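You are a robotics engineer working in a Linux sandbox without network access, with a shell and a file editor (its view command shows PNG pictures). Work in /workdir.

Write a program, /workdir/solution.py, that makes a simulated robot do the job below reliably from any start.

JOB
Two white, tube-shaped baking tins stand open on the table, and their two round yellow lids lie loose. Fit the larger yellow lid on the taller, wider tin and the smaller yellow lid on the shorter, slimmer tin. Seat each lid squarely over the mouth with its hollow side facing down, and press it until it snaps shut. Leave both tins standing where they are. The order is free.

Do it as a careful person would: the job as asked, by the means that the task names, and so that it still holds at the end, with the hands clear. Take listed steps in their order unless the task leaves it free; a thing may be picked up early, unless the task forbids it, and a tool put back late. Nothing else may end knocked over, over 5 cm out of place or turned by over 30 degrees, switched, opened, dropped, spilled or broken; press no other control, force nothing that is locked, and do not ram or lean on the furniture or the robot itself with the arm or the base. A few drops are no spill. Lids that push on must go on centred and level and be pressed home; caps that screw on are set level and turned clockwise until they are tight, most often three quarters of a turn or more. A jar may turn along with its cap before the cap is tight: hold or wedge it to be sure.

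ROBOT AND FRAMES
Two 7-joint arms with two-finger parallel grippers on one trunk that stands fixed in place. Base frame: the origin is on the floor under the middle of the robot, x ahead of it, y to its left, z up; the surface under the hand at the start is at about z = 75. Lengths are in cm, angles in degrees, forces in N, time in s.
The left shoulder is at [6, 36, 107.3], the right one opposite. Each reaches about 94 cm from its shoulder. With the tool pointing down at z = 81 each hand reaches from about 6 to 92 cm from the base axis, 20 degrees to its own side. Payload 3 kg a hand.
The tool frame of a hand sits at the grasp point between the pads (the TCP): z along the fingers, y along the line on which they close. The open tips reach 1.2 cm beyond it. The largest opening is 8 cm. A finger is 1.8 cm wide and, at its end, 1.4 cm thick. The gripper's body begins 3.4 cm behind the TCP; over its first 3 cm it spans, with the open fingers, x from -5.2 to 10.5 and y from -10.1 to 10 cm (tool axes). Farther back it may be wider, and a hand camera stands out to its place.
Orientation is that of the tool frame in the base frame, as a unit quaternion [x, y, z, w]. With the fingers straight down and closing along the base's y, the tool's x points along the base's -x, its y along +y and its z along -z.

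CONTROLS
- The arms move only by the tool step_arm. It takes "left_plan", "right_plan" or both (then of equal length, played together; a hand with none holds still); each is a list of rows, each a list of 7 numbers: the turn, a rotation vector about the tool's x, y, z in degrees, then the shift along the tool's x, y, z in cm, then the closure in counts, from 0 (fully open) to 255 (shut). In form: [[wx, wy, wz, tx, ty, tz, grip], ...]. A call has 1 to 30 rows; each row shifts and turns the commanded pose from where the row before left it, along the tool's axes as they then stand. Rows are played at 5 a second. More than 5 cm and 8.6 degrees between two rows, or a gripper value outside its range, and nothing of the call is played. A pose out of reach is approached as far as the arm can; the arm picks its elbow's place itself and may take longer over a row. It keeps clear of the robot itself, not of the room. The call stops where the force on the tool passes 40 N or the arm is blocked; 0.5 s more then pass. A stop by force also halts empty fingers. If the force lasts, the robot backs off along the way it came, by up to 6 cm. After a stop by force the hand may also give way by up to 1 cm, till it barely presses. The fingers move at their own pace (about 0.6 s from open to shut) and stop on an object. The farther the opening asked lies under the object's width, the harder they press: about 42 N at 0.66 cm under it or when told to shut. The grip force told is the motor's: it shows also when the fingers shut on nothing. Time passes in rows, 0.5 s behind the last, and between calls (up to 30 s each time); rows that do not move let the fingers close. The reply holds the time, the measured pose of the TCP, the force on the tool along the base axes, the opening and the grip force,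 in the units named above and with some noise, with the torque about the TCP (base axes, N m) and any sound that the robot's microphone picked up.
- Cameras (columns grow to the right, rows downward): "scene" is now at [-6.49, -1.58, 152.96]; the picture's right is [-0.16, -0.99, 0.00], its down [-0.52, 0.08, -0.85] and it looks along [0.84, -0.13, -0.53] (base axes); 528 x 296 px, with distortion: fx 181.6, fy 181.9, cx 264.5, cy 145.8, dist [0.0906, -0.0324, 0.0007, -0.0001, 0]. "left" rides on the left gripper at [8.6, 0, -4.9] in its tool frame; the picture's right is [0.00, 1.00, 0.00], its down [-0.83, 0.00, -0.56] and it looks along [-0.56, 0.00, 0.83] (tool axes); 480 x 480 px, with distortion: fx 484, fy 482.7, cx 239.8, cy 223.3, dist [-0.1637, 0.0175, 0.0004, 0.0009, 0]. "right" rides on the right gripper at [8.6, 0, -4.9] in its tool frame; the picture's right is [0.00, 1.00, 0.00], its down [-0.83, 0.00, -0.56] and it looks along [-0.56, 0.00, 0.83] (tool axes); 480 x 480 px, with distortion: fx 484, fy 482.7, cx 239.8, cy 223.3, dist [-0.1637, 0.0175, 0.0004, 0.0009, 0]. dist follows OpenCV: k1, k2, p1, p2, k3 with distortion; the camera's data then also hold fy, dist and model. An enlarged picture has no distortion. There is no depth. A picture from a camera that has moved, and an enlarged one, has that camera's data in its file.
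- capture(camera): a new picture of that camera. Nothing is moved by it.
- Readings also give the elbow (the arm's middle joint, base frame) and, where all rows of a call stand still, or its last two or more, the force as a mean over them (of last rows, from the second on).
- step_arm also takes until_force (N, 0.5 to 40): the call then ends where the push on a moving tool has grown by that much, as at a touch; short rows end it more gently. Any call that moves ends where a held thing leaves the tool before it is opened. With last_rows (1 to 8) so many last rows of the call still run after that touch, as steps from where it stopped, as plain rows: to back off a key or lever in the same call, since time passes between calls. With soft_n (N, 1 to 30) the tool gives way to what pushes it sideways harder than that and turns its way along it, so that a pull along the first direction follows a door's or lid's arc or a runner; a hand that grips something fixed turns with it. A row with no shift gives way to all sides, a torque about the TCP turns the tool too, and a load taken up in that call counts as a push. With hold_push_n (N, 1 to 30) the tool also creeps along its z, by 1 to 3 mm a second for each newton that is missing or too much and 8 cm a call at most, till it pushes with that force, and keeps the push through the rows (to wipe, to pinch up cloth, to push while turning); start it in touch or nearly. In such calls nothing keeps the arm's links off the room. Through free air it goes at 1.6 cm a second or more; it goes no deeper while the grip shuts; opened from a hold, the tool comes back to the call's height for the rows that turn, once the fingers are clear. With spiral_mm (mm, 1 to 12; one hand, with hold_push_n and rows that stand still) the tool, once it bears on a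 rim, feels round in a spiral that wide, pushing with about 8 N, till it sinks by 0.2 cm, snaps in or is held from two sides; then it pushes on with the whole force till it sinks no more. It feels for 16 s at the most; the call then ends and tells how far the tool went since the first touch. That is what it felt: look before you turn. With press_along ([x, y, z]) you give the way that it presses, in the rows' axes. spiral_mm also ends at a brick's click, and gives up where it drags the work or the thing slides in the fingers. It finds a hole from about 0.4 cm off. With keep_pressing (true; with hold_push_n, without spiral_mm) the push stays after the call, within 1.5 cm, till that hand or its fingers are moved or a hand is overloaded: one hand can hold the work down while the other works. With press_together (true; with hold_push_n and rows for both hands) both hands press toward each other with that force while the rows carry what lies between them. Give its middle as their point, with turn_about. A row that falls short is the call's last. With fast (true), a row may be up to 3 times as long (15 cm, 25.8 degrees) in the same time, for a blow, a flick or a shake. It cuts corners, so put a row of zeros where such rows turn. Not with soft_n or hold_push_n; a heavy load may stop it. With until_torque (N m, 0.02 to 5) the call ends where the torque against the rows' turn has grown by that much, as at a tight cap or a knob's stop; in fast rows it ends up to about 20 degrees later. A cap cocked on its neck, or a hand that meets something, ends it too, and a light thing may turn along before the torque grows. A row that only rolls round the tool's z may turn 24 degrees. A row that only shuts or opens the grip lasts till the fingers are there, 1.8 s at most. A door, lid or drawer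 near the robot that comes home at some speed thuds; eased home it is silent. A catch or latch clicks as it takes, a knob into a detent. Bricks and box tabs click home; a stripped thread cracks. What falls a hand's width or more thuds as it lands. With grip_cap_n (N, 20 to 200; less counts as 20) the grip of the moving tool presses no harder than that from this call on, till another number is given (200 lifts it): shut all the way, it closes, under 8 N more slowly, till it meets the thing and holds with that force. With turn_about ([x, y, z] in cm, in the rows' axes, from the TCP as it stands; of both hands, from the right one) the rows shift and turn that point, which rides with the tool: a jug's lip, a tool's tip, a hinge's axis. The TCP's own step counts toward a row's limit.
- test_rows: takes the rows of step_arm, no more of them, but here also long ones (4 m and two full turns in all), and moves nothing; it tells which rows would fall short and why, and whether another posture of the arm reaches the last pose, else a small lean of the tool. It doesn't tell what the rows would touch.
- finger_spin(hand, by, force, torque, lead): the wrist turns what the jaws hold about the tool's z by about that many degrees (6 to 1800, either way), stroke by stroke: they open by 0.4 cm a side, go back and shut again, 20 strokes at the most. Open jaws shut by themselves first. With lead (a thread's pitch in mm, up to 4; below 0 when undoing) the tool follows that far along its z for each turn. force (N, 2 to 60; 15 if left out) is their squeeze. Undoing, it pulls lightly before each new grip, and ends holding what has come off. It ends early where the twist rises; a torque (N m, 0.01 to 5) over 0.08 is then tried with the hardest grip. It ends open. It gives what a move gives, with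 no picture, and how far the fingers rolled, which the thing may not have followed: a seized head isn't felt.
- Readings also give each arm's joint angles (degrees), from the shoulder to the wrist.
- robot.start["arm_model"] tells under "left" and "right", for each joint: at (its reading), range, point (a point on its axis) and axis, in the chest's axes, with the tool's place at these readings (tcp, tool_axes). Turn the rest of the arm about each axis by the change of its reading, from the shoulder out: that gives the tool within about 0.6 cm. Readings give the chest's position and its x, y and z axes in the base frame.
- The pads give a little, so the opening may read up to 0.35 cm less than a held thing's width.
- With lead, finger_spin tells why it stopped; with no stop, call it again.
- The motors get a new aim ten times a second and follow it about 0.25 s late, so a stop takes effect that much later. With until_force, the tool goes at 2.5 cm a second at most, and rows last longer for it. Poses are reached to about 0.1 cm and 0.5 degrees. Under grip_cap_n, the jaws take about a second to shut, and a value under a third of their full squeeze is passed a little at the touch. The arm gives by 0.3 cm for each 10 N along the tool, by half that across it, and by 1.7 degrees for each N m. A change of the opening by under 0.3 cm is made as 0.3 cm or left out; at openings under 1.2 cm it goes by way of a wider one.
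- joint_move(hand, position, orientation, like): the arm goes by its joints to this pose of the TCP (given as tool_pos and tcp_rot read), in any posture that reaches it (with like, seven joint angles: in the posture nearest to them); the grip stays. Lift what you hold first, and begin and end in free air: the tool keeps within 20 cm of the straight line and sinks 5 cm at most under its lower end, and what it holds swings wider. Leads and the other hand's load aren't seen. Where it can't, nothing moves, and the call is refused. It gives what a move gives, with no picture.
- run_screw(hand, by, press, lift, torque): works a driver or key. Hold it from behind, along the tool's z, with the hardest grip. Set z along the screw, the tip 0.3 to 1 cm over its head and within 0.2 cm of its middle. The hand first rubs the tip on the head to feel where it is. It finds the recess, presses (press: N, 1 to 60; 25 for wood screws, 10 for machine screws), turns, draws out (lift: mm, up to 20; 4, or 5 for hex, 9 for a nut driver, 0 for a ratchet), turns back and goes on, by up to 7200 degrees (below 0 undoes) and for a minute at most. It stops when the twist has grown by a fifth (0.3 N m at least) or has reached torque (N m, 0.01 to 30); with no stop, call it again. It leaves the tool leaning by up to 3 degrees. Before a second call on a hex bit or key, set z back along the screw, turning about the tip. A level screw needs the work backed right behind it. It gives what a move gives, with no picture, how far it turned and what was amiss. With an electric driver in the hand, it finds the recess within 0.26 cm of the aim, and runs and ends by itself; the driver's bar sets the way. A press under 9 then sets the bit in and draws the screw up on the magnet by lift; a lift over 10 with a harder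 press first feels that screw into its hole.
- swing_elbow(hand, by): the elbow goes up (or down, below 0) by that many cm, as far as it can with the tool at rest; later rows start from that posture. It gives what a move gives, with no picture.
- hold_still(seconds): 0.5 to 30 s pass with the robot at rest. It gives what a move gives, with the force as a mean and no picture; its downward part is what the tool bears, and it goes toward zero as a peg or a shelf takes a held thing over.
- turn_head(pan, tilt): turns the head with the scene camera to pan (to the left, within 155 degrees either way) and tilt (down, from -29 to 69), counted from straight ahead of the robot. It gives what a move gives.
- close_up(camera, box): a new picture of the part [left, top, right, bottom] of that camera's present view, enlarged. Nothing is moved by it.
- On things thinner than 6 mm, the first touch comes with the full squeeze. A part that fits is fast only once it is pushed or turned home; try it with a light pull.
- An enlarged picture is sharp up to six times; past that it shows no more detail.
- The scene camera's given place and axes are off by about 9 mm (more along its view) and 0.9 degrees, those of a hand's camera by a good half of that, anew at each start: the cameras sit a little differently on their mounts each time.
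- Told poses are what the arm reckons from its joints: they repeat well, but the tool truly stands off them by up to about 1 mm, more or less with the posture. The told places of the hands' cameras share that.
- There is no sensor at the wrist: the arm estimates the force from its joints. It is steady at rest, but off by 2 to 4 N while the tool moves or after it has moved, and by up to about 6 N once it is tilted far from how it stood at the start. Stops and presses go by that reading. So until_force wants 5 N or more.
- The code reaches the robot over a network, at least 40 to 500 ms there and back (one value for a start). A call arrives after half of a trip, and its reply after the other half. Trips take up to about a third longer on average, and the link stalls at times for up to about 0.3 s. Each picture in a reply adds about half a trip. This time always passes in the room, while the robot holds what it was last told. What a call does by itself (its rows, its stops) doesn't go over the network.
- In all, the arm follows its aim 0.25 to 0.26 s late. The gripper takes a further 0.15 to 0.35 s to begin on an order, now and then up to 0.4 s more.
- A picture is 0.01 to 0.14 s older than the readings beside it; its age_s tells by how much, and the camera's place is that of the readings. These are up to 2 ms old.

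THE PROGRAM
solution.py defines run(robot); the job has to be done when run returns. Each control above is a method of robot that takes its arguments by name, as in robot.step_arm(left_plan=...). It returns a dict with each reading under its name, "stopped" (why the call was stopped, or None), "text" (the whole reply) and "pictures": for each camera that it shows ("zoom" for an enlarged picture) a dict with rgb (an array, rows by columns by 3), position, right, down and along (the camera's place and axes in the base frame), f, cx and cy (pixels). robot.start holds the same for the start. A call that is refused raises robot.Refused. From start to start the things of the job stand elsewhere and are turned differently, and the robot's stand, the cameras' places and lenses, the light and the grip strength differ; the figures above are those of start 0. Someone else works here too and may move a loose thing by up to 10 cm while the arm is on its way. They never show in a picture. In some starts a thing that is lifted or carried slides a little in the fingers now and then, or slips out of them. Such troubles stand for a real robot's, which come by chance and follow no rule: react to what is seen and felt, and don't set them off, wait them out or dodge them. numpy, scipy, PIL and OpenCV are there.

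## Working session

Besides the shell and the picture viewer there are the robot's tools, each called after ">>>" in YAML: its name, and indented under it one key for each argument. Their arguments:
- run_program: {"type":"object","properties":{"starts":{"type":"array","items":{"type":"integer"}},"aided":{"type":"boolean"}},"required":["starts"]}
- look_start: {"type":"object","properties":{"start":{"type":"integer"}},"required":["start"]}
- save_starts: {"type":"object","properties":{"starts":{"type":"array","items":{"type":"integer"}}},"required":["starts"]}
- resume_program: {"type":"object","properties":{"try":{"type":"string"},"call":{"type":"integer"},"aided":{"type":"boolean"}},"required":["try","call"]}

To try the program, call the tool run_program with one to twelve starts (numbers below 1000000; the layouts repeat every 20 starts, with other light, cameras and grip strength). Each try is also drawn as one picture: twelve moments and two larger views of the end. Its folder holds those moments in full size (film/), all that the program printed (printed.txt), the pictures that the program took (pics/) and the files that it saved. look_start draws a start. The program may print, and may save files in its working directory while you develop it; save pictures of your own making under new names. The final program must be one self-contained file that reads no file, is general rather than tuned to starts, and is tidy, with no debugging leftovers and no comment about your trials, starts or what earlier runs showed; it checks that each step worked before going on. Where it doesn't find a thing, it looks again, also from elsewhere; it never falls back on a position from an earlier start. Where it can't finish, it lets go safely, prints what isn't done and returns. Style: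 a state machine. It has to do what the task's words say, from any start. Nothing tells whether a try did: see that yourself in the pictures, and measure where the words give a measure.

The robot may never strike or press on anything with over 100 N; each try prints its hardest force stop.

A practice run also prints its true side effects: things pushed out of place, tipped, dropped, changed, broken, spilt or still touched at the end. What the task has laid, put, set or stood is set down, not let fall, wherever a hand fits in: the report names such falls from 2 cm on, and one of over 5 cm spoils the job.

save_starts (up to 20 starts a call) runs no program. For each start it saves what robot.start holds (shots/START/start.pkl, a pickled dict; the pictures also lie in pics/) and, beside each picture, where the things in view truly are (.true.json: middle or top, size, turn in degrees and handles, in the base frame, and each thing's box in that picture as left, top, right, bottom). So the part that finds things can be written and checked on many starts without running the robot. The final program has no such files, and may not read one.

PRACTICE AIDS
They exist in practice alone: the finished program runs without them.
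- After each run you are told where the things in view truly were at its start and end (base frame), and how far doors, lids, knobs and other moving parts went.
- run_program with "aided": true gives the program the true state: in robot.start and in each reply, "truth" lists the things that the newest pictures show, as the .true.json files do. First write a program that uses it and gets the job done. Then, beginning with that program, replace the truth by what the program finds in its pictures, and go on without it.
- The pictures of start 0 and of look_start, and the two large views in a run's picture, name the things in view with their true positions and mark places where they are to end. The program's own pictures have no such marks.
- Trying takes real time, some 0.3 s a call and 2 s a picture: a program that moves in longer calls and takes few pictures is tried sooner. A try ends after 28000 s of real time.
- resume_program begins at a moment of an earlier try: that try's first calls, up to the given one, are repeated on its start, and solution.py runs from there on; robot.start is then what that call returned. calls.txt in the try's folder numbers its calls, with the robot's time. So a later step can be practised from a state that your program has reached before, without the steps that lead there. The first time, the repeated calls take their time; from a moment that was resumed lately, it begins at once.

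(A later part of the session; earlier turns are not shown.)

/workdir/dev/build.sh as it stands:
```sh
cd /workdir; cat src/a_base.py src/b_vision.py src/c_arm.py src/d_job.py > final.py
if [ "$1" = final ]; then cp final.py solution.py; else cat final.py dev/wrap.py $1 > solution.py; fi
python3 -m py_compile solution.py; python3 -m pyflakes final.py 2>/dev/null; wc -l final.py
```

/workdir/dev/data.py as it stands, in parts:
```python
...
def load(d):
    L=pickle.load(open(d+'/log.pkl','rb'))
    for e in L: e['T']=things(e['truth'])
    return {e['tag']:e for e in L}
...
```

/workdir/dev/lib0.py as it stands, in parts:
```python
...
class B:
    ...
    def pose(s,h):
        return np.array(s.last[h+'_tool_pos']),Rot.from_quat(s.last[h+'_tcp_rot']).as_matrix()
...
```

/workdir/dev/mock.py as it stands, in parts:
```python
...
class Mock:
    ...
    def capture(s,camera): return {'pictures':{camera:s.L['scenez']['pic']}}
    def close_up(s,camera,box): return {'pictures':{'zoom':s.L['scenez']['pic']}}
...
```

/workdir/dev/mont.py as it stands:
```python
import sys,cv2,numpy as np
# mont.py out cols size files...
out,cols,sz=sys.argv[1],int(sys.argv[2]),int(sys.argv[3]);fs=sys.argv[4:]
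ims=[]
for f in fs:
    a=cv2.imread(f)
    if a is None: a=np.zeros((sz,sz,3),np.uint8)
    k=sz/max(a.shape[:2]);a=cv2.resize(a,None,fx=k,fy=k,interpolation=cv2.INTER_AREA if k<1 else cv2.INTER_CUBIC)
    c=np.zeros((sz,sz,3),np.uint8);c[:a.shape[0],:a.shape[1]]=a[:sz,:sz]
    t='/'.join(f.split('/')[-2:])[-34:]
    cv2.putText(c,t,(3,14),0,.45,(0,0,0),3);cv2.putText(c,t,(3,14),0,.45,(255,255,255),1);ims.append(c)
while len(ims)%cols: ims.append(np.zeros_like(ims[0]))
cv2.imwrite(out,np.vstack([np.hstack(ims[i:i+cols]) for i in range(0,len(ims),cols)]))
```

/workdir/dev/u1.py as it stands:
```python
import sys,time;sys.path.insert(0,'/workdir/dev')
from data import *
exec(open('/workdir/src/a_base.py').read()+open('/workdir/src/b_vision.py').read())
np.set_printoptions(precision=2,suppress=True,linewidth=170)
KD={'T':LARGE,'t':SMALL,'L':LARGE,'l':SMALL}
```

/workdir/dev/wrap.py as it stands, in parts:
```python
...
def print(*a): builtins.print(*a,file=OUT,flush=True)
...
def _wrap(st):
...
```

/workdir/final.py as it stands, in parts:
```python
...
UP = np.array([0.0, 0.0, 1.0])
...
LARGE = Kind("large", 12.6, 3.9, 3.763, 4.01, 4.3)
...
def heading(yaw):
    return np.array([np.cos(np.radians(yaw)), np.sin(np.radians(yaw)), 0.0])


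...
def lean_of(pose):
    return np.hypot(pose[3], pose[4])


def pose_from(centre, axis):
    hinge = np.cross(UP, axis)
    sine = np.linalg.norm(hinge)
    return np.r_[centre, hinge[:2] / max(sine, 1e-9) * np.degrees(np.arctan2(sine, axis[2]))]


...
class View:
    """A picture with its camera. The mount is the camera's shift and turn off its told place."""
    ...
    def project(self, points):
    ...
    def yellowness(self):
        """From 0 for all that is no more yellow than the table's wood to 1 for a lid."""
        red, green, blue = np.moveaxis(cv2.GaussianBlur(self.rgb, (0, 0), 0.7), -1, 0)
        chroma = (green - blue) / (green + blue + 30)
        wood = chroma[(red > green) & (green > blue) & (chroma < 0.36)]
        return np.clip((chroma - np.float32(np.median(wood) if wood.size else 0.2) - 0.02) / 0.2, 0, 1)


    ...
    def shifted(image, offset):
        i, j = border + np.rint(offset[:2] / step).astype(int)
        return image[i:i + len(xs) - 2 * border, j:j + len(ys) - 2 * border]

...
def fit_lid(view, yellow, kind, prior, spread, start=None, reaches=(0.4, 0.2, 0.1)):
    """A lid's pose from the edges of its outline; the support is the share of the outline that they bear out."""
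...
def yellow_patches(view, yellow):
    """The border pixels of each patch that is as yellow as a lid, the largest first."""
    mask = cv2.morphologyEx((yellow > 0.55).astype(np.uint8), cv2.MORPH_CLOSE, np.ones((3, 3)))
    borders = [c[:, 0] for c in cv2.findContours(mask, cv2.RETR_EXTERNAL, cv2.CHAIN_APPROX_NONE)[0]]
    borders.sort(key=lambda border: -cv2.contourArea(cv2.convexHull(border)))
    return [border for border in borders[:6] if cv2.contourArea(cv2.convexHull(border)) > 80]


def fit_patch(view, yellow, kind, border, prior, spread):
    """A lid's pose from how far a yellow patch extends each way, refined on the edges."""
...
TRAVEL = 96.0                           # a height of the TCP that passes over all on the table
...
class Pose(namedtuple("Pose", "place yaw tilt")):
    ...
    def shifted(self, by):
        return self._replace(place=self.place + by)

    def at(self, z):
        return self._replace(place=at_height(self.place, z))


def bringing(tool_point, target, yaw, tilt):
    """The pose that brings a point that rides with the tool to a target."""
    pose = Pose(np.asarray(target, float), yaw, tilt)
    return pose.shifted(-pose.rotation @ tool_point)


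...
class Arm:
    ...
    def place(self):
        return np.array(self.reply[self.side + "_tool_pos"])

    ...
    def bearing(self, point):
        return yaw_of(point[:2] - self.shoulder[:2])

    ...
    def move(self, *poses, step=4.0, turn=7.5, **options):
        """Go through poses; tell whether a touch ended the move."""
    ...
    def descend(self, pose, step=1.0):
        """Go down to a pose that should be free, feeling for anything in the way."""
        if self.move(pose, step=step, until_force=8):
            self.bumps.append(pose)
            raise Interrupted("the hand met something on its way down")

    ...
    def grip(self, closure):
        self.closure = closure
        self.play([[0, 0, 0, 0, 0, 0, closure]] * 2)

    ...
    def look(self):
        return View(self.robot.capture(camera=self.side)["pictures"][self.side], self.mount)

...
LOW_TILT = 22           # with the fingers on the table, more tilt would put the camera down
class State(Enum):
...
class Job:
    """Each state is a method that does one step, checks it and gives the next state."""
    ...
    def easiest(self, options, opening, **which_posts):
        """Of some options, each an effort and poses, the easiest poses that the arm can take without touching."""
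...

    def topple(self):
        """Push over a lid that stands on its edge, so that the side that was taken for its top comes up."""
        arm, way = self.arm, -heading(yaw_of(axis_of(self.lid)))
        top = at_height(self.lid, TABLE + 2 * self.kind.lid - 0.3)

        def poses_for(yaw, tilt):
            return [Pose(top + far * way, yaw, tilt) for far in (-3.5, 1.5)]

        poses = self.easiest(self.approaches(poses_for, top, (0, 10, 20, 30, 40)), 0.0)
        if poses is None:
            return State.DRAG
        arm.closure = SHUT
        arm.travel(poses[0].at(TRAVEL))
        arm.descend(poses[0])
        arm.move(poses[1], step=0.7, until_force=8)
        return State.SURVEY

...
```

View /workdir/runs/070_start511/film.png

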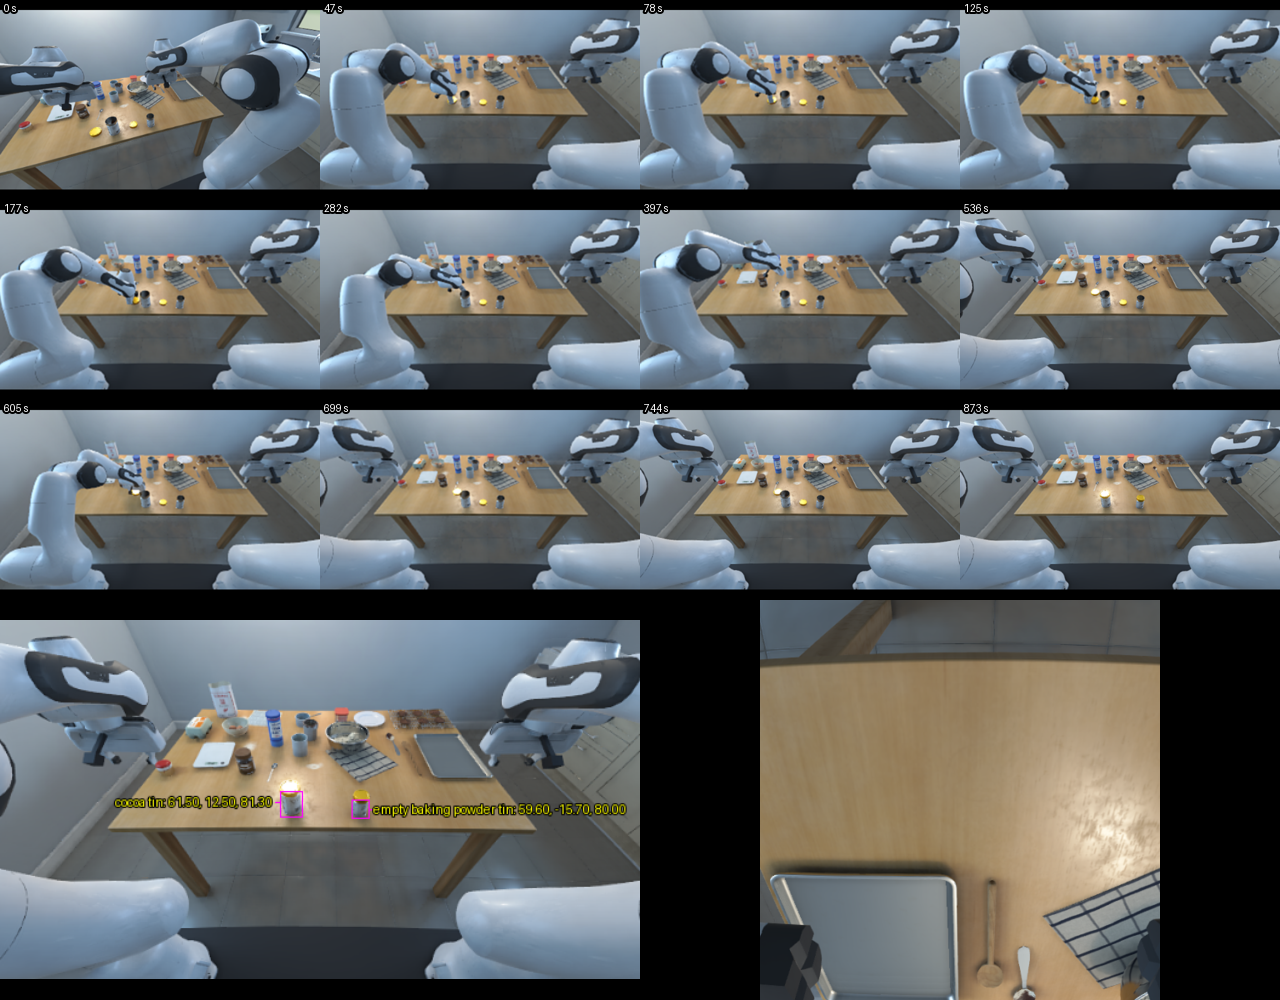

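```bash
cd /workdir && ls runs/070_start511/pics | grep png | tr '\n' ' '; python3 - <<'EOF'
import itertools
L=[l.split() for l in open('/workdir/runs/070_start511/calls.txt')]
out=[]
for k,g in itertools.groupby(L,key=lambda l:l[3]):
    g=list(g);out.append(f"{g[0][0]}:{k[:4]}{len(g) if len(g)>1 else ''}" if k=='turn_head' else f"{k[:2]}{len(g) if len(g)>1 else ''}")
print(' '.join(out).replace(' 0','0'))
EOF
```

```text
000_left.png 000_right.png 000_scene.png 005_scene.png 006_zoom.png 008_left.png 011_left.png 012_zoom.png 014_left.png 015_zoom.png 018_left.png 019_zoom.png 021_left.png 026_left.png 035_left.png 037_left.png 039_left.png 042_left.png 054_scene.png 055_zoom.png 057_left.png 063_left.png 071_left.png 074_left.png 076_left.png 078_left.png 091_scene.png 092_zoom.png 094_left.png 099_left.png 108_left.png 110_left.png 112_left.png 115_left.png 126_scene.png 127_zoom.png 129_left.png 134_left.png 142_left.png 144_left.png 146_left.png 148_left.png 155_left.png 163_scene.png 164_zoom.png 166_left.png 171_left.png 192_left.png 194_left.png 198_left.png 219_left.png 222_left.png 226_left.png 247_left.png 249_left.png 253_left.png 273_left.png 281_scene.png 282_zoom.png 284_left.png 288_left.png 295_left.png 298_left.png 300_left.png 309_scene.png 310_zoom.png 312_left.png 316_left.png 323_left.png 326_left.png 328_left.png 330_left.png 339_scene.png 340_zoom.png 342_left.png 346_left.png 353_left.png 355_left.png 357_left.png 367_scene.png 368_zoom.png 370_left.png 374_left.png 381_left.png 383_left.png 385_left.png 387_left.png 397_scene.png 398_zoom.png 400_left.png 404_left.png 411_left.png 413_left.png 415_left.png 417_left.png 427_scene.png 428_zoom.png 430_left.png 434_left.png 441_left.png 443_left.png 445_left.png 455_scene.png 456_zoom.png 458_left.png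 460_left.png 464_left.png 471_left.png 473_left.png 475_left.png 485_scene.png 486_zoom.png 488_left.png 490_left.png 494_left.png 501_left.png 503_left.png 505_left.png 507_left.png 514_left.png 519_left.png 521_left.png 522_zoom.png 529_left.png 530_zoom.png 533_scene.png 534_zoom.png 536_right.png 538_right.png 539_zoom.png 541_right.png 542_zoom.png 544_right.png 545_zoom.png 547_right.png 551_right.png 562_right.png 568_right.png 570_right.png 571_zoom.png 578_right.png 579_zoom.png st2 3:turn ca cl st ca st ca cl st ca cl st ca cl st ca te st2 ca st6 ca st ca st ca st ca st8 44:turn ca cl st ca te st2 ca st6 ca st ca st ca st ca st8 74:turn ca cl st ca te st2 ca st6 ca st ca st ca st ca st8 104:turn ca cl st ca te st2 ca st6 ca st ca st ca st ca st5 ca st5 137:turn ca cl st ca te st2 ca st3 te st5 te st7 ca st ca te st2 ca st3 te st5 te st7 ca st ca te st2 ca st3 te st5 te st7 ca st ca te st2 ca st3 te st5 te st7 ca te st4 241:turn ca cl st ca te st2 ca st6 ca st ca st ca st7 268:turn ca cl st ca te st2 ca st6 ca st ca st ca st ca st7 297:turn ca cl st ca te st2 ca st6 ca st ca st ca st7 324:turn ca cl st ca te st2 ca st6 ca st ca st ca st ca st7 353:turn ca cl st ca te st2 ca st6 ca st ca st ca st ca st7 382:turn ca cl st ca te st2 ca st6 ca st ca st ca st7 409:turn ca cl st ca st ca te st2 ca st6 ca st ca st ca st7 438:turn ca cl st ca st ca te st2 ca st6 ca st ca st ca st ca st5 ca st4 ca st ca cl te st5 ca cl st 485:turn ca cl st ca st ca cl st ca cl st ca cl st ca te st2 ca st10 ca st4 ca st ca cl te st5 ca cl st
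```

```bash
cd /workdir/runs/070_start511/pics && python3 /workdir/dev/mont.py /tmp/m.png 6 260 155_left.png 166_left.png 171_left.png 192_left.png 194_left.png 219_left.png 222_left.png 247_left.png 249_left.png 273_left.png 284_left.png 288_left.png 295_left.png 300_left.png 312_left.png 316_left.png 330_left.png 357_left.png 387_left.png 417_left.png 445_left.png 475_left.png 507_left.png 514_left.png
```

```text
(no output)
```

View /tmp/m.png

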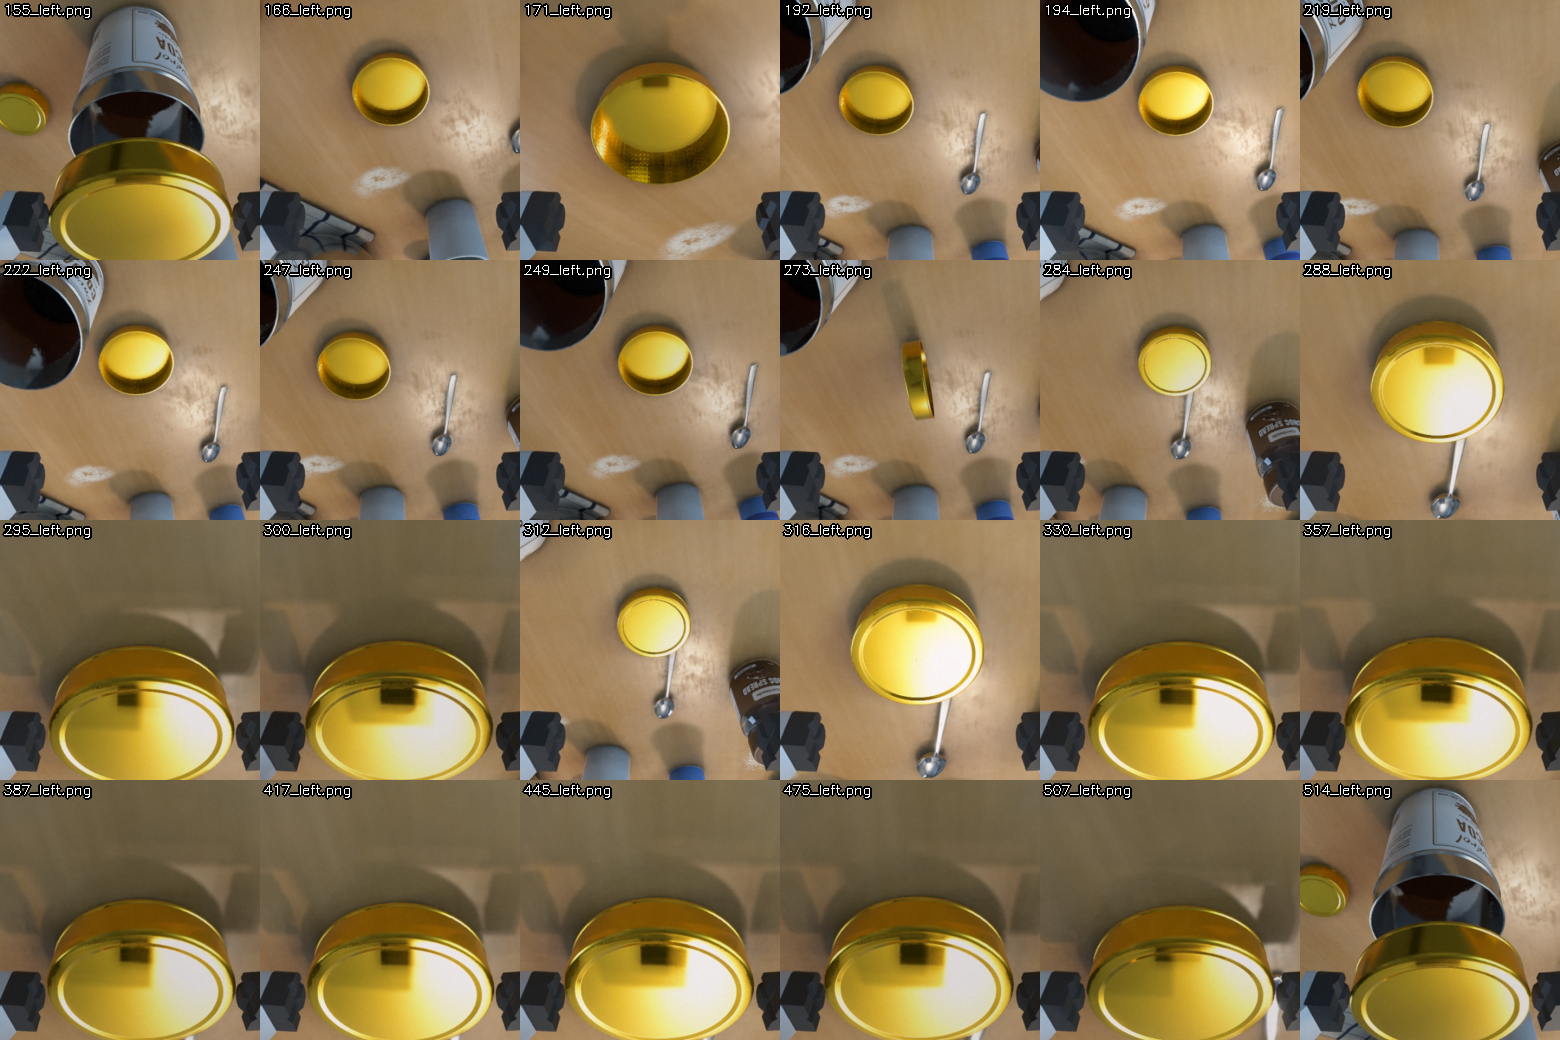

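```bash
cd /workdir && cat > /tmp/su.py <<'EOF'


def _shot(j,tag):
    a=j.arm;sp=j.robot;sp.state=tag
    a.look()
    v=View(sp.r.capture(camera='scene')['pictures']['scene']);c=v.project(a.place)
    sp.close_up(camera='scene',box=[c[0]-40,c[1]-22,c[0]+40,c[1]+23])
    t=sp.T.get('L')
    print('   ',tag,a.place,a.width,a.squeeze,a.reply[a.side+'_force'],t and (t['centre'],t['tilt'],t['size']),*sp.notes);sp.notes.clear();sp.T.pop('L',None)
def stand_up(self):
    arm, kind, (centre, _) = self.arm, self.kind, self.held
    def poses_for(spot, turn):
        standing = bringing(centre, spot + kind.lid * UP, arm.bearing(spot) + turn, LOW_TILT - 89.5)
        return [standing.shifted(4 * UP), standing, standing.shifted(3.5 * heading(standing.yaw))]
    spots = self.spots([[x, y, 0] for x, y in product(range(-24, 25, 3), repeat=2)], kind.lid + 10)
    poses = self.easiest([(4 * effort, poses_for(spot, arm.sign * turn))
                          for effort, spot in spots[:40] for turn in (-125, -100, 100)], 3.6)
    above, standing, clear = poses
    print('standing',standing,'held',self.held)
    _shot(self,'A_pinched')
    arm.move(arm.aim.at(TRAVEL), above.at(TRAVEL), step=3.0)
    arm.descend(above)
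    _shot(self,'B_above')
    arm.move(standing.shifted(-0.5 * UP), step=0.2, until_force=6)
    _shot(self,'C_down')
    arm.grip(140)
    arm.grip(140)
    _shot(self,'D_open')
    self.held = None
    arm.move(clear.at(arm.aim.place[2]), step=0.7)
    _shot(self,'E_clear')
    self.lid = pose_from(standing.place + standing.rotation @ centre, -heading(standing.yaw))
    self.n_up=getattr(self,'n_up',0)+1
    return State.MEASURE_LID if self.n_up<3 else State.DONE
Job.stand_up=stand_up;_wrap(State.STAND_UP)
Job.topple=lambda self: State.DONE
EOF
bash dev/build.sh /tmp/su.py; sed -n 130,140p runs/070_start511/calls.txt
```

```text
1359 final.py
130 183.0 s step_arm
131 183.2 s capture
132 184.6 s step_arm
133 185.6 s step_arm
134 187.0 s step_arm
135 188.2 s step_arm
136 192.0 s step_arm
137 193.2 s turn_head
138 193.3 s capture
139 193.4 s close_up
140 198.3 s step_arm
```

>>> resume_program:
  try: "070_start511"
  call: 136
  aided: true

```text
start 511: the program ran to its end; ended at 391 s after 129 calls; force stops 0; side effects: none; picture: runs/071_start511/film.png
truly, at the start (base frame, cm): cocoa tin middle [61.4, 12.6, 81.3], turned -161.0 degrees; empty baking powder tin middle [59.5, -15.7, 80.0], turned -162.0 degrees; lid middle [65.0, 26.0, 75.9], turned -90.0 degrees; lid middle [63.0, -2.0, 75.9], turned -90.0 degrees
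truly, at the end (base frame, cm): cocoa tin middle [61.4, 12.5, 81.3], turned -161.0 degrees; empty baking powder tin middle [59.5, -15.7, 80.0], turned -162.0 degrees; lid middle [74.5, 15.5, 75.9], turned 136.0 degrees; teaspoon middle [85.0, 25.0, 75.7], turned -15.0 degrees; choc spread jar middle [87.0, 37.0, 80.5], turned -80.0 degrees; lid middle [87.0, 37.0, 85.3], turned -80.0 degrees; lid middle [63.0, -2.0, 75.9], turned -90.0 degrees; mug middle [103.9, 11.3, 79.8], turned -20.0 degrees; salt drum middle [111.5, 25.5, 84.0], turned -65.0 degrees; kitchen scale middle [99.0, 56.0, 75.9], turned -86.0 degrees; salt drum lid middle [111.5, 25.5, 92.8], turned -65.0 degrees
truly, parts that move: kitchen scale tare button slides from 0 (shut) to 2 (open) mm: -0 at the start, -0 to -0 on the way, -0 at the end
```

```bash
cd /workdir && cut -c1-220 runs/071_start511/out.txt; cd runs/071_start511; python3 ../../dev/mont.py /tmp/m.png 5 310 $(ls *[A-E]_*.png | awk 'NR%2==1' | head -5) $(ls *[A-E]_*.png | awk 'NR%2==0' | head -5) $(ls *[A-E]_*.png | awk 'NR%2==1' | sed -n 6,10p) $(ls *[A-E]_*.png | awk 'NR%2==0' | sed -n 6,10p)
```

```text
0/2 Tr SURVEY>PLAN tin [61.  12.5] e[-0.4 -0.1] lid [78.67 10.09 74.44] 0
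3/9 Tl MEASURE_TIN>PLAN tin [61.45 12.58] e[ 0.05 -0.02]
14/10 Tl MEASURE_LID>GRASP lid [77.5  10.12 76.11] 0 e[ 0.   -0.18  0.21] 180
16/11 Tl GRASP>PINCH lid [77.5  10.2  76.12] 1 e[ 0.   -0.1   0.22] 180
23/11 Tl PINCH>STAND_UP held [ 0.36 -4.19  1.31] [21.5 -0.4] w0.37 g34.6 y-30 t22
standing Pose(place=array([70.41, 20.82, 79.47]), yaw=np.float64(86.21785371175937), tilt=-67.5) held (array([ 0.36, -4.19,  1.31]), array([ 0.38, -0.01,  0.93]))
    A_pinched [79.45 13.9  77.28] 0.37 34.6 [-0.2, 0.8, 0.7] ([77.6, 10.3, 75.9], 179, [8.6, 8.6, 1.8])
    B_above [70.3  20.85 83.35] 0.31 34.3 [-0.3, 0.8, 1.2] ([74.3, 19.2, 83.0], 96, [8.6, 8.6, 1.8])
    C_down [70.3  21.01 79.58] 0.31 34.0 [1.7, 0.1, 1.8] ([74.3, 19.4, 79.3], 96, [8.6, 8.6, 1.8]) touch
    D_open [70.31 21.02 79.59] 3.6 0.1 [1.7, -0.1, 1.4] ([72.7, 15.5, 75.9], 180, [8.6, 8.6, 1.8])
    E_clear [70.62 24.3  79.56] 3.6 0.1 [0.7, -0.9, 0.1] ([72.7, 15.5, 75.9], 180, [8.6, 8.6, 1.8])
29/21 Tl STAND_UP>MEASURE_LID lid [74.5 19.2 79.3] 90
46/22 Tl MEASURE_LID>PLAN lid [72.73 15.44 76.16] 0 e[ 0.03 -0.06  0.26] 180
48/23 Tl MEASURE_LID>GRASP lid [72.73 15.42 76.05] 0 e[ 0.03 -0.08  0.15] 180
50/24 Tl GRASP>PINCH lid [72.77 15.55 76.16] 2 e[0.07 0.05 0.26] 180
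57/24 Tl PINCH>STAND_UP held [ 0.17 -4.17  1.18] [21.5  0.2] w0.34 g33.6 y-57 t22
standing Pose(place=array([71.7, 20. , 79.6]), yaw=np.float64(85.9569876577403), tilt=-67.5) held (array([ 0.17, -4.17,  1.18]), array([0.37, 0.  , 0.93]))
    A_pinched [76.11 18.07 77.05] 0.34 33.6 [0.1, 0.3, 1.7] ([72.8, 15.7, 75.9], 180, [8.6, 8.6, 1.8])
    B_above [71.6  19.86 83.69] 0.31 34.4 [0.7, 1.3, 1.1] ([75.5, 18.3, 83.4], 97, [8.6, 8.6, 1.8])
    C_down [71.57 20.02 79.55] 0.28 34.3 [0.6, 0.7, 2.0] ([75.5, 18.5, 79.3], 97, [8.6, 8.6, 1.8]) touch
    D_open [71.57 20.02 79.54] 3.6 0.0 [0.1, 1.1, 1.1] None
    E_clear [71.91 23.49 79.54] 3.6 0.1 [1.3, -0.5, -0.3] None
63/34 Tl STAND_UP>MEASURE_LID lid [75.77 18.55 79.3 ] 90
80/35 Tl MEASURE_LID>PLAN lid [74.93 13.62 76.17] 0
82/36 Tl MEASURE_LID>GRASP lid [74.99 13.58 76.05] 0
84/37 Tl GRASP>PINCH lid [74.98 13.75 76.16] 1
91/37 Tl PINCH>STAND_UP held [ 0.19 -4.16  1.24] [21.3  0.1] w0.37 g34.2 y-48 t22
standing Pose(place=array([70.89, 21.21, 79.6 ]), yaw=np.float64(86.74333672244109), tilt=-67.5) held (array([ 0.19, -4.16,  1.24]), array([0.37, 0.  , 0.93]))
    A_pinched [77.87 16.76 77.12] 0.37 34.2 [0.0, 0.8, 1.0] ([75.0, 13.9, 76.0], 178, [8.6, 8.6, 1.8])
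    B_above [70.91 21.13 83.72] 0.31 34.5 [0.7, 0.9, 2.4] ([74.9, 19.8, 83.5], 94, [8.6, 8.6, 1.8])
    C_down [70.84 21.2  79.48] 0.31 34.0 [-0.9, 0.7, 6.5] ([74.8, 19.9, 79.3], 94, [8.6, 8.6, 1.8])
    D_open [70.84 21.2  79.48] 3.63 0.1 [1.3, -0.1, 1.8] ([74.5, 15.5, 75.9], 180, [8.6, 8.6, 1.8])
    E_clear [71.02 24.7  79.32] 3.63 0.1 [0.5, -0.4, 1.0] ([74.5, 15.5, 75.9], 180, [8.6, 8.6, 1.8])
97/47 Tl STAND_UP>DONE lid [74.98 19.75 79.3 ] 90
The large lid is NOT fitted.
The small lid is NOT fitted.
time 390.2
```

View /tmp/m.png

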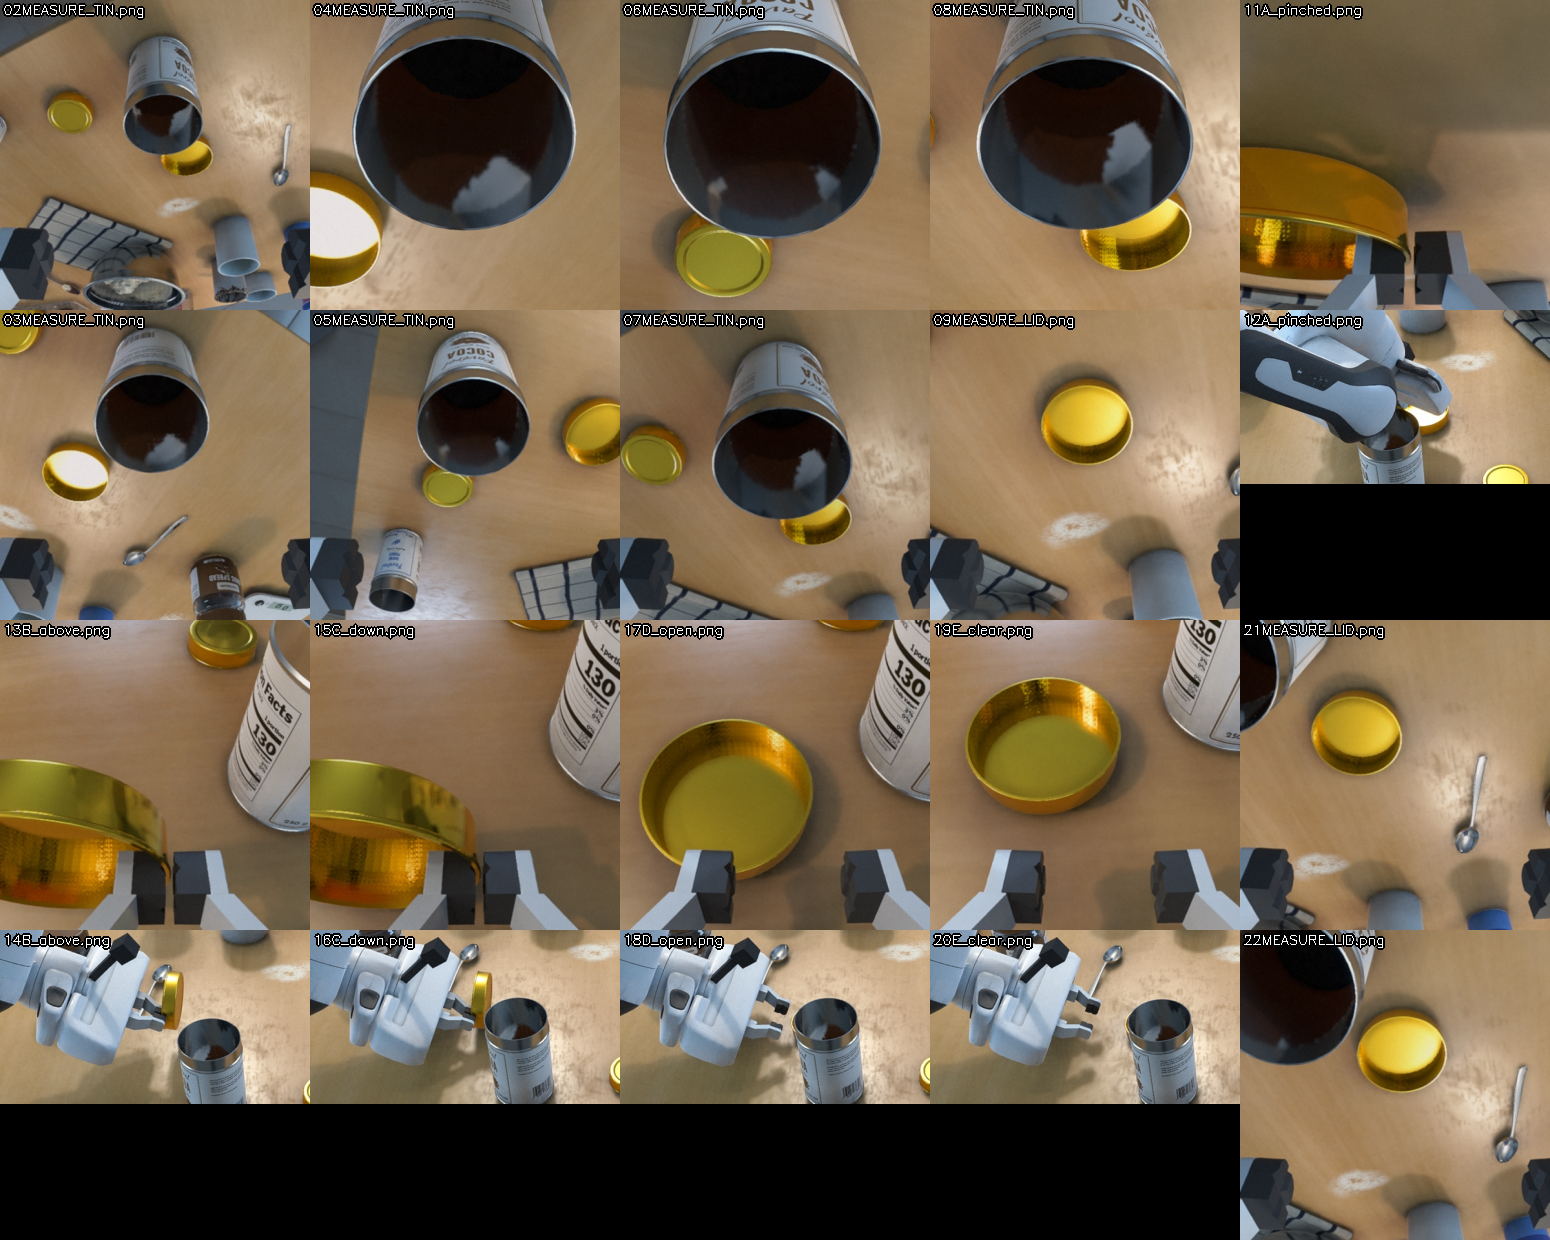

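```bash
cd /workdir && grep -h -A1 "STAND_UP>" runs/0[3-6]*/out.txt /dev/null | cut -c1-130 | head -5; for f in $(grep -l "STAND_UP>" runs/0[2-6]*/out.txt); do echo $f; grep -A1 "STAND_UP>" $f | cut -c1-130; done | head -90
python3 - <<'EOF'
s=open('/tmp/su.py').read()
s=s.replace("LOW_TILT - 89.5","LOW_TILT - 97")
s=s.replace("Job.topple=lambda self: State.DONE","""def topple(self):
    self.lid[3:]*=-1
    return _topple(self)
_topple=Job.topple;Job.topple=topple""").replace("self.n_up<3","self.n_up<4")
s=s.replace("    _shot(self,'A_pinched')\n","").replace("    _shot(self,'B_above')\n","").replace("    _shot(self,'D_open')\n","")
open('/tmp/su2.py','w').write(s)
EOF
bash dev/build.sh /tmp/su2.py
```

```text
143/41 tr STAND_UP>TOPPLE lid [ 72.21 -11.19  78.4 ] 90 e[11.91  0.11  2.5 ] 180 touch
148/41 tr TOPPLE>SURVEY
--
56/15 Tl STAND_UP>TOPPLE lid [60.9  29.45 79.3 ] 90 e[-0.1   0.05  3.4 ] 180 touch
62/15 Tl TOPPLE>SURVEY
runs/032_start102/out.txt
143/41 tr STAND_UP>TOPPLE lid [ 72.21 -11.19  78.4 ] 90 e[11.91  0.11  2.5 ] 180 touch
148/41 tr TOPPLE>SURVEY
runs/036_start101/out.txt
56/15 Tl STAND_UP>TOPPLE lid [60.9  29.45 79.3 ] 90 e[-0.1   0.05  3.4 ] 180 touch
62/15 Tl TOPPLE>SURVEY
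--
85/19 Tl STAND_UP>TOPPLE lid [60.56 25.41 79.3 ] 90 e[-2.94 -0.09  3.4 ] 180 touch
91/19 Tl TOPPLE>SURVEY
runs/037_start101/out.txt
18/14 Tl STAND_UP>TOPPLE lid [60.74 29.55 79.3 ] 90 e[-0.46 -0.45  0.1 ] 90 touch
     [60.61 32.95 95.93] 0.0 ([61.2, 30.0, 79.2], 90)
--
63/34 Tl STAND_UP>TOPPLE lid [61.7  24.73 79.3 ] 90 e[0.9  5.03 3.4 ] 180 touch
     [61.85 28.21 95.94] 0.0 ([60.8, 19.7, 75.9], 180)
runs/038_start101/out.txt
18/4 Tl STAND_UP>TOPPLE lid [60.78 29.53 79.3 ] 90 e[-0.22  0.13  3.4 ] 180 touch
ANGLE 90 (array([ 0.52,  0.47, -0.1 ]), 90)
--
48/9 Tl STAND_UP>TOPPLE lid [61.73 24.76 79.3 ] 90 e[ 0.43 -5.24  0.1 ] 90 touch
ANGLE 89 (array([ 0.47,  0.24, -0.1 ]), 90)
--
78/14 Tl STAND_UP>TOPPLE lid [62.38 22.93 79.3 ] 90 e[0.08 3.13 3.4 ] 180 touch
ANGLE 90 (array([ 0.52,  0.27, -0.1 ]), 90)
--
108/19 Tl STAND_UP>TOPPLE lid [65.98 21.06 79.3 ] 90 e[3.18 3.16 3.4 ] 180 touch
ANGLE 89 (array([ 3.22, -0.36,  0.  ]), 90)
runs/039_start101/out.txt
18/4 Tl STAND_UP>MEASURE_LID lid [60.77 29.53 79.3 ] 90 e[-0.23  0.13  3.4 ] 180 touch
25/5 Tl MEASURE_LID>TOPPLE lid [61.31 30.08 79.38] 90 e[0.01 0.08 0.18] 90
--
50/9 Tl STAND_UP>MEASURE_LID lid [61.8 24.8 79.3] 90 e[-0.1  0.1  3.4] 180 touch
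57/10 Tl MEASURE_LID>TOPPLE lid [62.47 25.09 79.3 ] 91 e[ 0.17 -0.01 -0.  ] 90
--
82/14 Tl STAND_UP>MEASURE_LID lid [62.46 22.97 79.3 ] 90 e[0.06 3.17 3.4 ] 180 touch
89/15 Tl MEASURE_LID>PLAN lid [62.5  17.99 76.53] 0 e[-0.2  -0.01  0.63] 180
--
114/21 Tl STAND_UP>MEASURE_LID lid [59.86 24.18 79.3 ] 90 e[-2.84  6.18  3.4 ] 180 touch
121/22 Tl MEASURE_LID>TOPPLE lid [58.02 24.66 79.4 ] 93 e[0.02 0.26 0.1 ] 90
--
146/26 Tl STAND_UP>MEASURE_LID lid [59.92 25.46 79.3 ] 90 e[1.92 1.06 0.  ] 90 touch
153/27 Tl MEASURE_LID>TOPPLE lid [59.69 25.76 79.3 ] 91 e[ 0.09  0.06 -0.  ] 90
--
178/31 Tl STAND_UP>MEASURE_LID lid [61.86 23.41 79.3 ] 90 e[3.06 3.21 3.4 ] 180 touch
185/32 Tl MEASURE_LID>TOPPLE lid [62.64 23.6  79.2 ] 91 e[0.14 0.   0.  ] 90
--
210/36 Tl STAND_UP>MEASURE_LID lid [59.58 24.43 79.3 ] 90 e[-2.92  0.83  0.1 ] 90 touch
217/37 Tl MEASURE_LID>TOPPLE lid [57.74 25.09 79.32] 92 e[0.04 0.19 0.12] 90
runs/045_start113/out.txt
225/57 tr STAND_UP>MEASURE_LID lid [ 63.8  -13.14  78.4 ] 90 e[ 0.8  -6.14  2.5 ] 0 touch
232/58 tr MEASURE_LID>TOPPLE lid [ 63.91 -12.89  78.12] 91 e[ 0.21  0.11 -0.28] 90
runs/045_start117/out.txt
143/41 Tr STAND_UP>MEASURE_LID lid [ 64.96 -14.82  79.3 ] 90 e[ -6.14 -12.02   3.4 ] 180 touch
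151/42 Tr MEASURE_LID>TOPPLE lid [ 64.4  -15.64  79.11] 91 e[ 0.1   0.06 -0.19] 90
runs/049_start117/out.txt
61/18 Tl STAND_UP>MEASURE_LID lid [69.77 31.46 79.3 ] 90 e[-0.13 -0.04  3.4 ] 180 touch
68/19 Tl MEASURE_LID>TOPPLE lid [70.23 31.4  78.86] 82 e[ 0.23 -0.5  -0.34] 90
runs/056_start206/out.txt
171/51 tr STAND_UP>None lid [64.24 -7.14 75.98] 3 thud  (right hand): the held thing left the tool; the comm
STAND_UP: stopped in row 27 (right hand): the held thing left the tool; the commanded pose is now the measured one
1359 final.py
```

>>> resume_program:
  try: "070_start511"
  call: 136
  aided: true

```text
start 511: the program ran to its end; ended at 531 s after 174 calls; force stops 0; side effects: none; picture: runs/072_start511/film.png
truly, at the start (base frame, cm): cocoa tin middle [61.4, 12.6, 81.3], turned -161.0 degrees; empty baking powder tin middle [59.5, -15.7, 80.0], turned -162.0 degrees; lid middle [65.0, 26.0, 75.9], turned -90.0 degrees; lid middle [63.0, -2.0, 75.9], turned -90.0 degrees
truly, at the end (base frame, cm): 
truly, parts that move: kitchen scale tare button slides from 0 (shut) to 2 (open) mm: -0 at the start, -0 to -0 on the way, -0 at the end
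```

```bash
cd /workdir && cut -c1-220 runs/072_start511/out.txt
```

```text
0/2 Tr SURVEY>PLAN tin [61.  12.5] e[-0.4 -0.1] lid [78.69 10.09 74.41] 0
3/9 Tl MEASURE_TIN>PLAN tin [61.44 12.58] e[ 0.04 -0.02]
14/10 Tl MEASURE_LID>GRASP lid [77.44 10.15 76.08] 0 e[-0.06 -0.15  0.18] 180
16/11 Tl GRASP>PINCH lid [77.51 10.19 76.11] 1 e[ 0.01 -0.11  0.21] 180
23/11 Tl PINCH>None (left hand): the arm was blocked; the commanded pose 
PINCH: stopped in row 6 (left hand): the arm was blocked; the commanded pose is now the measured one
27/11 Tl RECOVER>SURVEY
30/13 Tr SURVEY>PLAN tin [61.44 12.58] e[ 0.04 -0.02] lid [79.15 10.17 74.4 ] 0
34/14 Tl MEASURE_LID>GRASP lid [77.45 10.17 76.12] 0 e[-0.05 -0.13  0.22] 180
36/15 Tl GRASP>PINCH lid [77.51 10.2  76.11] 1 e[ 0.01 -0.1   0.21] 180
43/15 Tl PINCH>None (left hand): the arm was blocked (forearm on somethin
PINCH: stopped in row 6 (left hand): the arm was blocked (forearm on something outside); the commanded pose is now the measured one
47/15 Tl RECOVER>SURVEY
50/17 Tr SURVEY>PLAN tin [61.44 12.58] e[-0.06  0.08] lid [79.22 10.18 74.34] 0
54/18 Tl MEASURE_LID>GRASP lid [77.49 10.15 76.09] 0 e[-0.01 -0.15  0.19] 180
56/19 Tl GRASP>PINCH lid [77.49 10.19 76.1 ] 1 e[-0.01 -0.11  0.2 ] 180
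63/19 Tl PINCH>STAND_UP held [ 0.69 -4.28  1.65] [22.1  0.2] w0.25 g34.4 y-30 t22
standing Pose(place=array([70.34, 21.24, 79.06]), yaw=np.float64(86.20862581935619), tilt=-75) held (array([ 0.69, -4.28,  1.65]), array([0.39, 0.  , 0.92]))
    C_down [70.42 21.26 79.36] 0.22 33.7 [0.5, 0.2, 2.6] ([74.4, 19.3, 79.3], 85, [8.6, 8.6, 1.8]) touch
    E_clear [70.68 24.7  79.38] 3.6 0.1 [1.0, -1.0, 0.5] ([74.3, 13.3, 75.9], 180, [8.6, 8.6, 1.8])
69/23 Tl STAND_UP>MEASURE_LID lid [74.49 19.19 79.3 ] 90
80/24 Tl MEASURE_LID>PLAN lid [74.28 13.22 76.18] 0 e[-0.02 -0.08  0.28] 180
82/25 Tl MEASURE_LID>GRASP lid [74.33 13.15 76.05] 0 e[ 0.03 -0.15  0.15] 180
84/26 Tl GRASP>PINCH lid [74.34 13.34 76.16] 1 e[0.04 0.04 0.26] 180
91/26 Tl PINCH>STAND_UP held [ 0.13 -4.14  1.11] [21.3  0.1] w0.4 g33.8 y-58 t22
standing Pose(place=array([70.28, 20.71, 79.46]), yaw=np.float64(86.29966127874339), tilt=-75) held (array([ 0.13, -4.14,  1.11]), array([0.37, 0.  , 0.93]))
    C_down [70.36 20.76 79.45] 0.37 34.2 [1.1, 1.6, 2.7] ([74.3, 19.2, 79.3], 86, [8.6, 8.6, 1.8]) touch
    E_clear [70.48 24.14 79.45] 3.56 0.1 [-0.2, -0.8, 0.8] ([73.8, 13.5, 75.9], 180, [8.6, 8.6, 1.8])
97/30 Tl STAND_UP>MEASURE_LID lid [74.34 19.34 79.3 ] 90
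109/31 Tl MEASURE_LID>PLAN lid [73.7  13.5  76.18] 0 e[-0.1  -0.    0.28] 180
111/32 Tl MEASURE_LID>GRASP lid [73.76 13.44 76.06] 0 e[-0.04 -0.06  0.16] 180
113/33 Tl GRASP>PINCH lid [73.79 13.59 76.16] 1 e[-0.01  0.09  0.26] 180
120/33 Tl PINCH>STAND_UP held [ 0.16 -4.09  1.09] [21.5 -0.1] w0.4 g33.5 y-58 t22
standing Pose(place=array([69.72, 23.77, 79.42]), yaw=np.float64(88.81103453701914), tilt=-75) held (array([ 0.16, -4.09,  1.09]), array([ 0.37, -0.  ,  0.93]))
    C_down [69.62 23.73 79.33] 0.34 34.3 [0.7, 1.2, 2.1] ([73.7, 22.7, 79.3], 84, [8.6, 8.6, 1.8]) touch
    E_clear [69.81 27.26 79.37] 3.63 0.0 [0.0, -0.7, 0.2] None
126/37 Tl STAND_UP>MEASURE_LID lid [73.79 22.59 79.3 ] 90
138/38 Tl MEASURE_LID>PLAN lid [71.86 17.6  76.12] 0
140/39 Tl MEASURE_LID>GRASP lid [71.91 17.56 76.07] 0
142/40 Tl GRASP>PINCH lid [71.9  17.7  76.13] 1
149/40 Tl PINCH>STAND_UP held [ 0.12 -4.15  1.09] [21.5  0. ] w0.34 g33.6 y-46 t22
standing Pose(place=array([70.8 , 21.97, 79.46]), yaw=np.float64(87.47843982838224), tilt=-75) held (array([ 0.12, -4.15,  1.09]), array([0.37, 0.  , 0.93]))
    C_down [70.83 22.05 79.34] 0.34 33.8 [0.5, 0.9, 3.2] ([74.8, 20.7, 79.3], 83, [8.6, 8.6, 1.8]) touch
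    E_clear [70.97 25.44 79.31] 3.63 0.0 [0.0, -1.9, 1.4] None
155/44 Tl STAND_UP>DONE lid [74.9 20.7 79.3] 90
The large lid is NOT fitted.
The small lid is NOT fitted.
time 530.3
```

```bash
cd /workdir && cat dev/data.py | head -40; cat > dev/z7.py <<'EOF'
exec(open('/workdir/dev/u1.py').read())
import re
for d in ('071_start511','072_start511'):
    L=load('/workdir/runs/'+d);txt=open('/workdir/runs/'+d+'/out.txt').read()
    helds=[(np.array(eval(a)),np.array(eval(b))) for a,b in re.findall(r'held \(array\((\[.*?\])\), array\((\[.*?\])\)\)',txt)]
    tr=re.findall(r'C_down.*\(\[(.*?)\], (\d+)',txt)
    tags=[t for t in L if 'C_down' in t and L[t]['cam']=='left']
    for tag,(c,a),t in zip(tags,helds,tr):
        e=L[tag];st=e['state'];R=Rotation.from_quat(st['left_tcp_rot']).as_matrix();p=np.array(st['left_tool_pos'])
        v=View(e['pic']);y=v.yellowness();prior=pose_from(p+R@c,R@a)
        f=[fit_lid(v,y,LARGE,prior,[.6,.6,.3,3,3],reaches=(0.8,0.4,0.2,0.1,0.1))]+[fit_patch(v,y,LARGE,b,prior,[1,1,1,10,10]) for b in yellow_patches(v,y)[:1]]
        print(d,tag,'prior',round(lean_of(prior),1),'true',t,[(round(lean_of(l.pose),1),l.pose[:3],round(l.support,2)) for l in f])
EOF
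python3 dev/z7.py | sed 's/np.float64//g;s/array//g'
```

```text
import pickle,glob,numpy as np,sys
def things(T):
    out={}
    if not T: return out
    if isinstance(T,dict):
        L=[]
        for v in T.values():
            if isinstance(v,list): L+=v
            elif isinstance(v,dict): L+=v.get('things',[])
        T=L
    for t in T:
        if 'size' not in t: continue
        if t['name']=='cocoa tin': out['T']=t
        if 'powder tin' in t['name']: out['t']=t
        if t['name']=='lid' and max(t['size'])>8.3: out['L']=t
        if t['name']=='lid' and 6.6<max(t['size'])<7.1: out['l']=t
    return out
def load(d):
    L=pickle.load(open(d+'/log.pkl','rb'))
    for e in L: e['T']=things(e['truth'])
    return {e['tag']:e for e in L}
D24=sorted(glob.glob('/workdir/runs/024_start*'))
D25=sorted(glob.glob('/workdir/runs/025_start*'))
071_start511 15C_down prior 90.5 true ('74.3, 19.4, 79.3', '96') [((95.7), ([73.84, 19.01, 79.4 ]), (0.74)), ((96.6), ([73.83, 18.93, 79.2 ]), (0.74))]
071_start511 28C_down prior 90.8 true ('75.5, 18.5, 79.3', '97') [((93.7), ([75.08, 18.25, 79.3 ]), (0.41)), ((97.6), ([75.05, 18.  , 79.21]), (0.72))]
071_start511 41C_down prior 91.0 true ('74.8, 19.9, 79.3', '94') [((94.5), ([74.41, 19.4 , 79.23]), (0.74)), ((94.8), ([74.41, 19.37, 79.15]), (0.7))]
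072_start511 19C_down prior 81.9 true ('74.4, 19.3, 79.3', '85') [((84.6), ([73.97, 18.96, 79.47]), (0.87)), ((85.8), ([73.95, 18.82, 79.23]), (0.87))]
072_start511 26C_down prior 83.4 true ('74.3, 19.2, 79.3', '86') [((86.2), ([73.86, 18.73, 79.37]), (0.81)), ((86.9), ([73.85, 18.64, 79.2 ]), (0.81))]
072_start511 33C_down prior 83.4 true ('73.7, 22.7, 79.3', '84') [((84.5), ([73.22, 22.17, 79.26]), (0.72)), ((84.5), ([73.22, 22.15, 79.21]), (0.78))]
072_start511 40C_down prior 83.4 true ('74.8, 20.7, 79.3', '83') [((83.7), ([74.34, 20.2 , 79.26]), (0.76)), ((83.8), ([74.34, 20.19, 79.25]), (0.74))]
```

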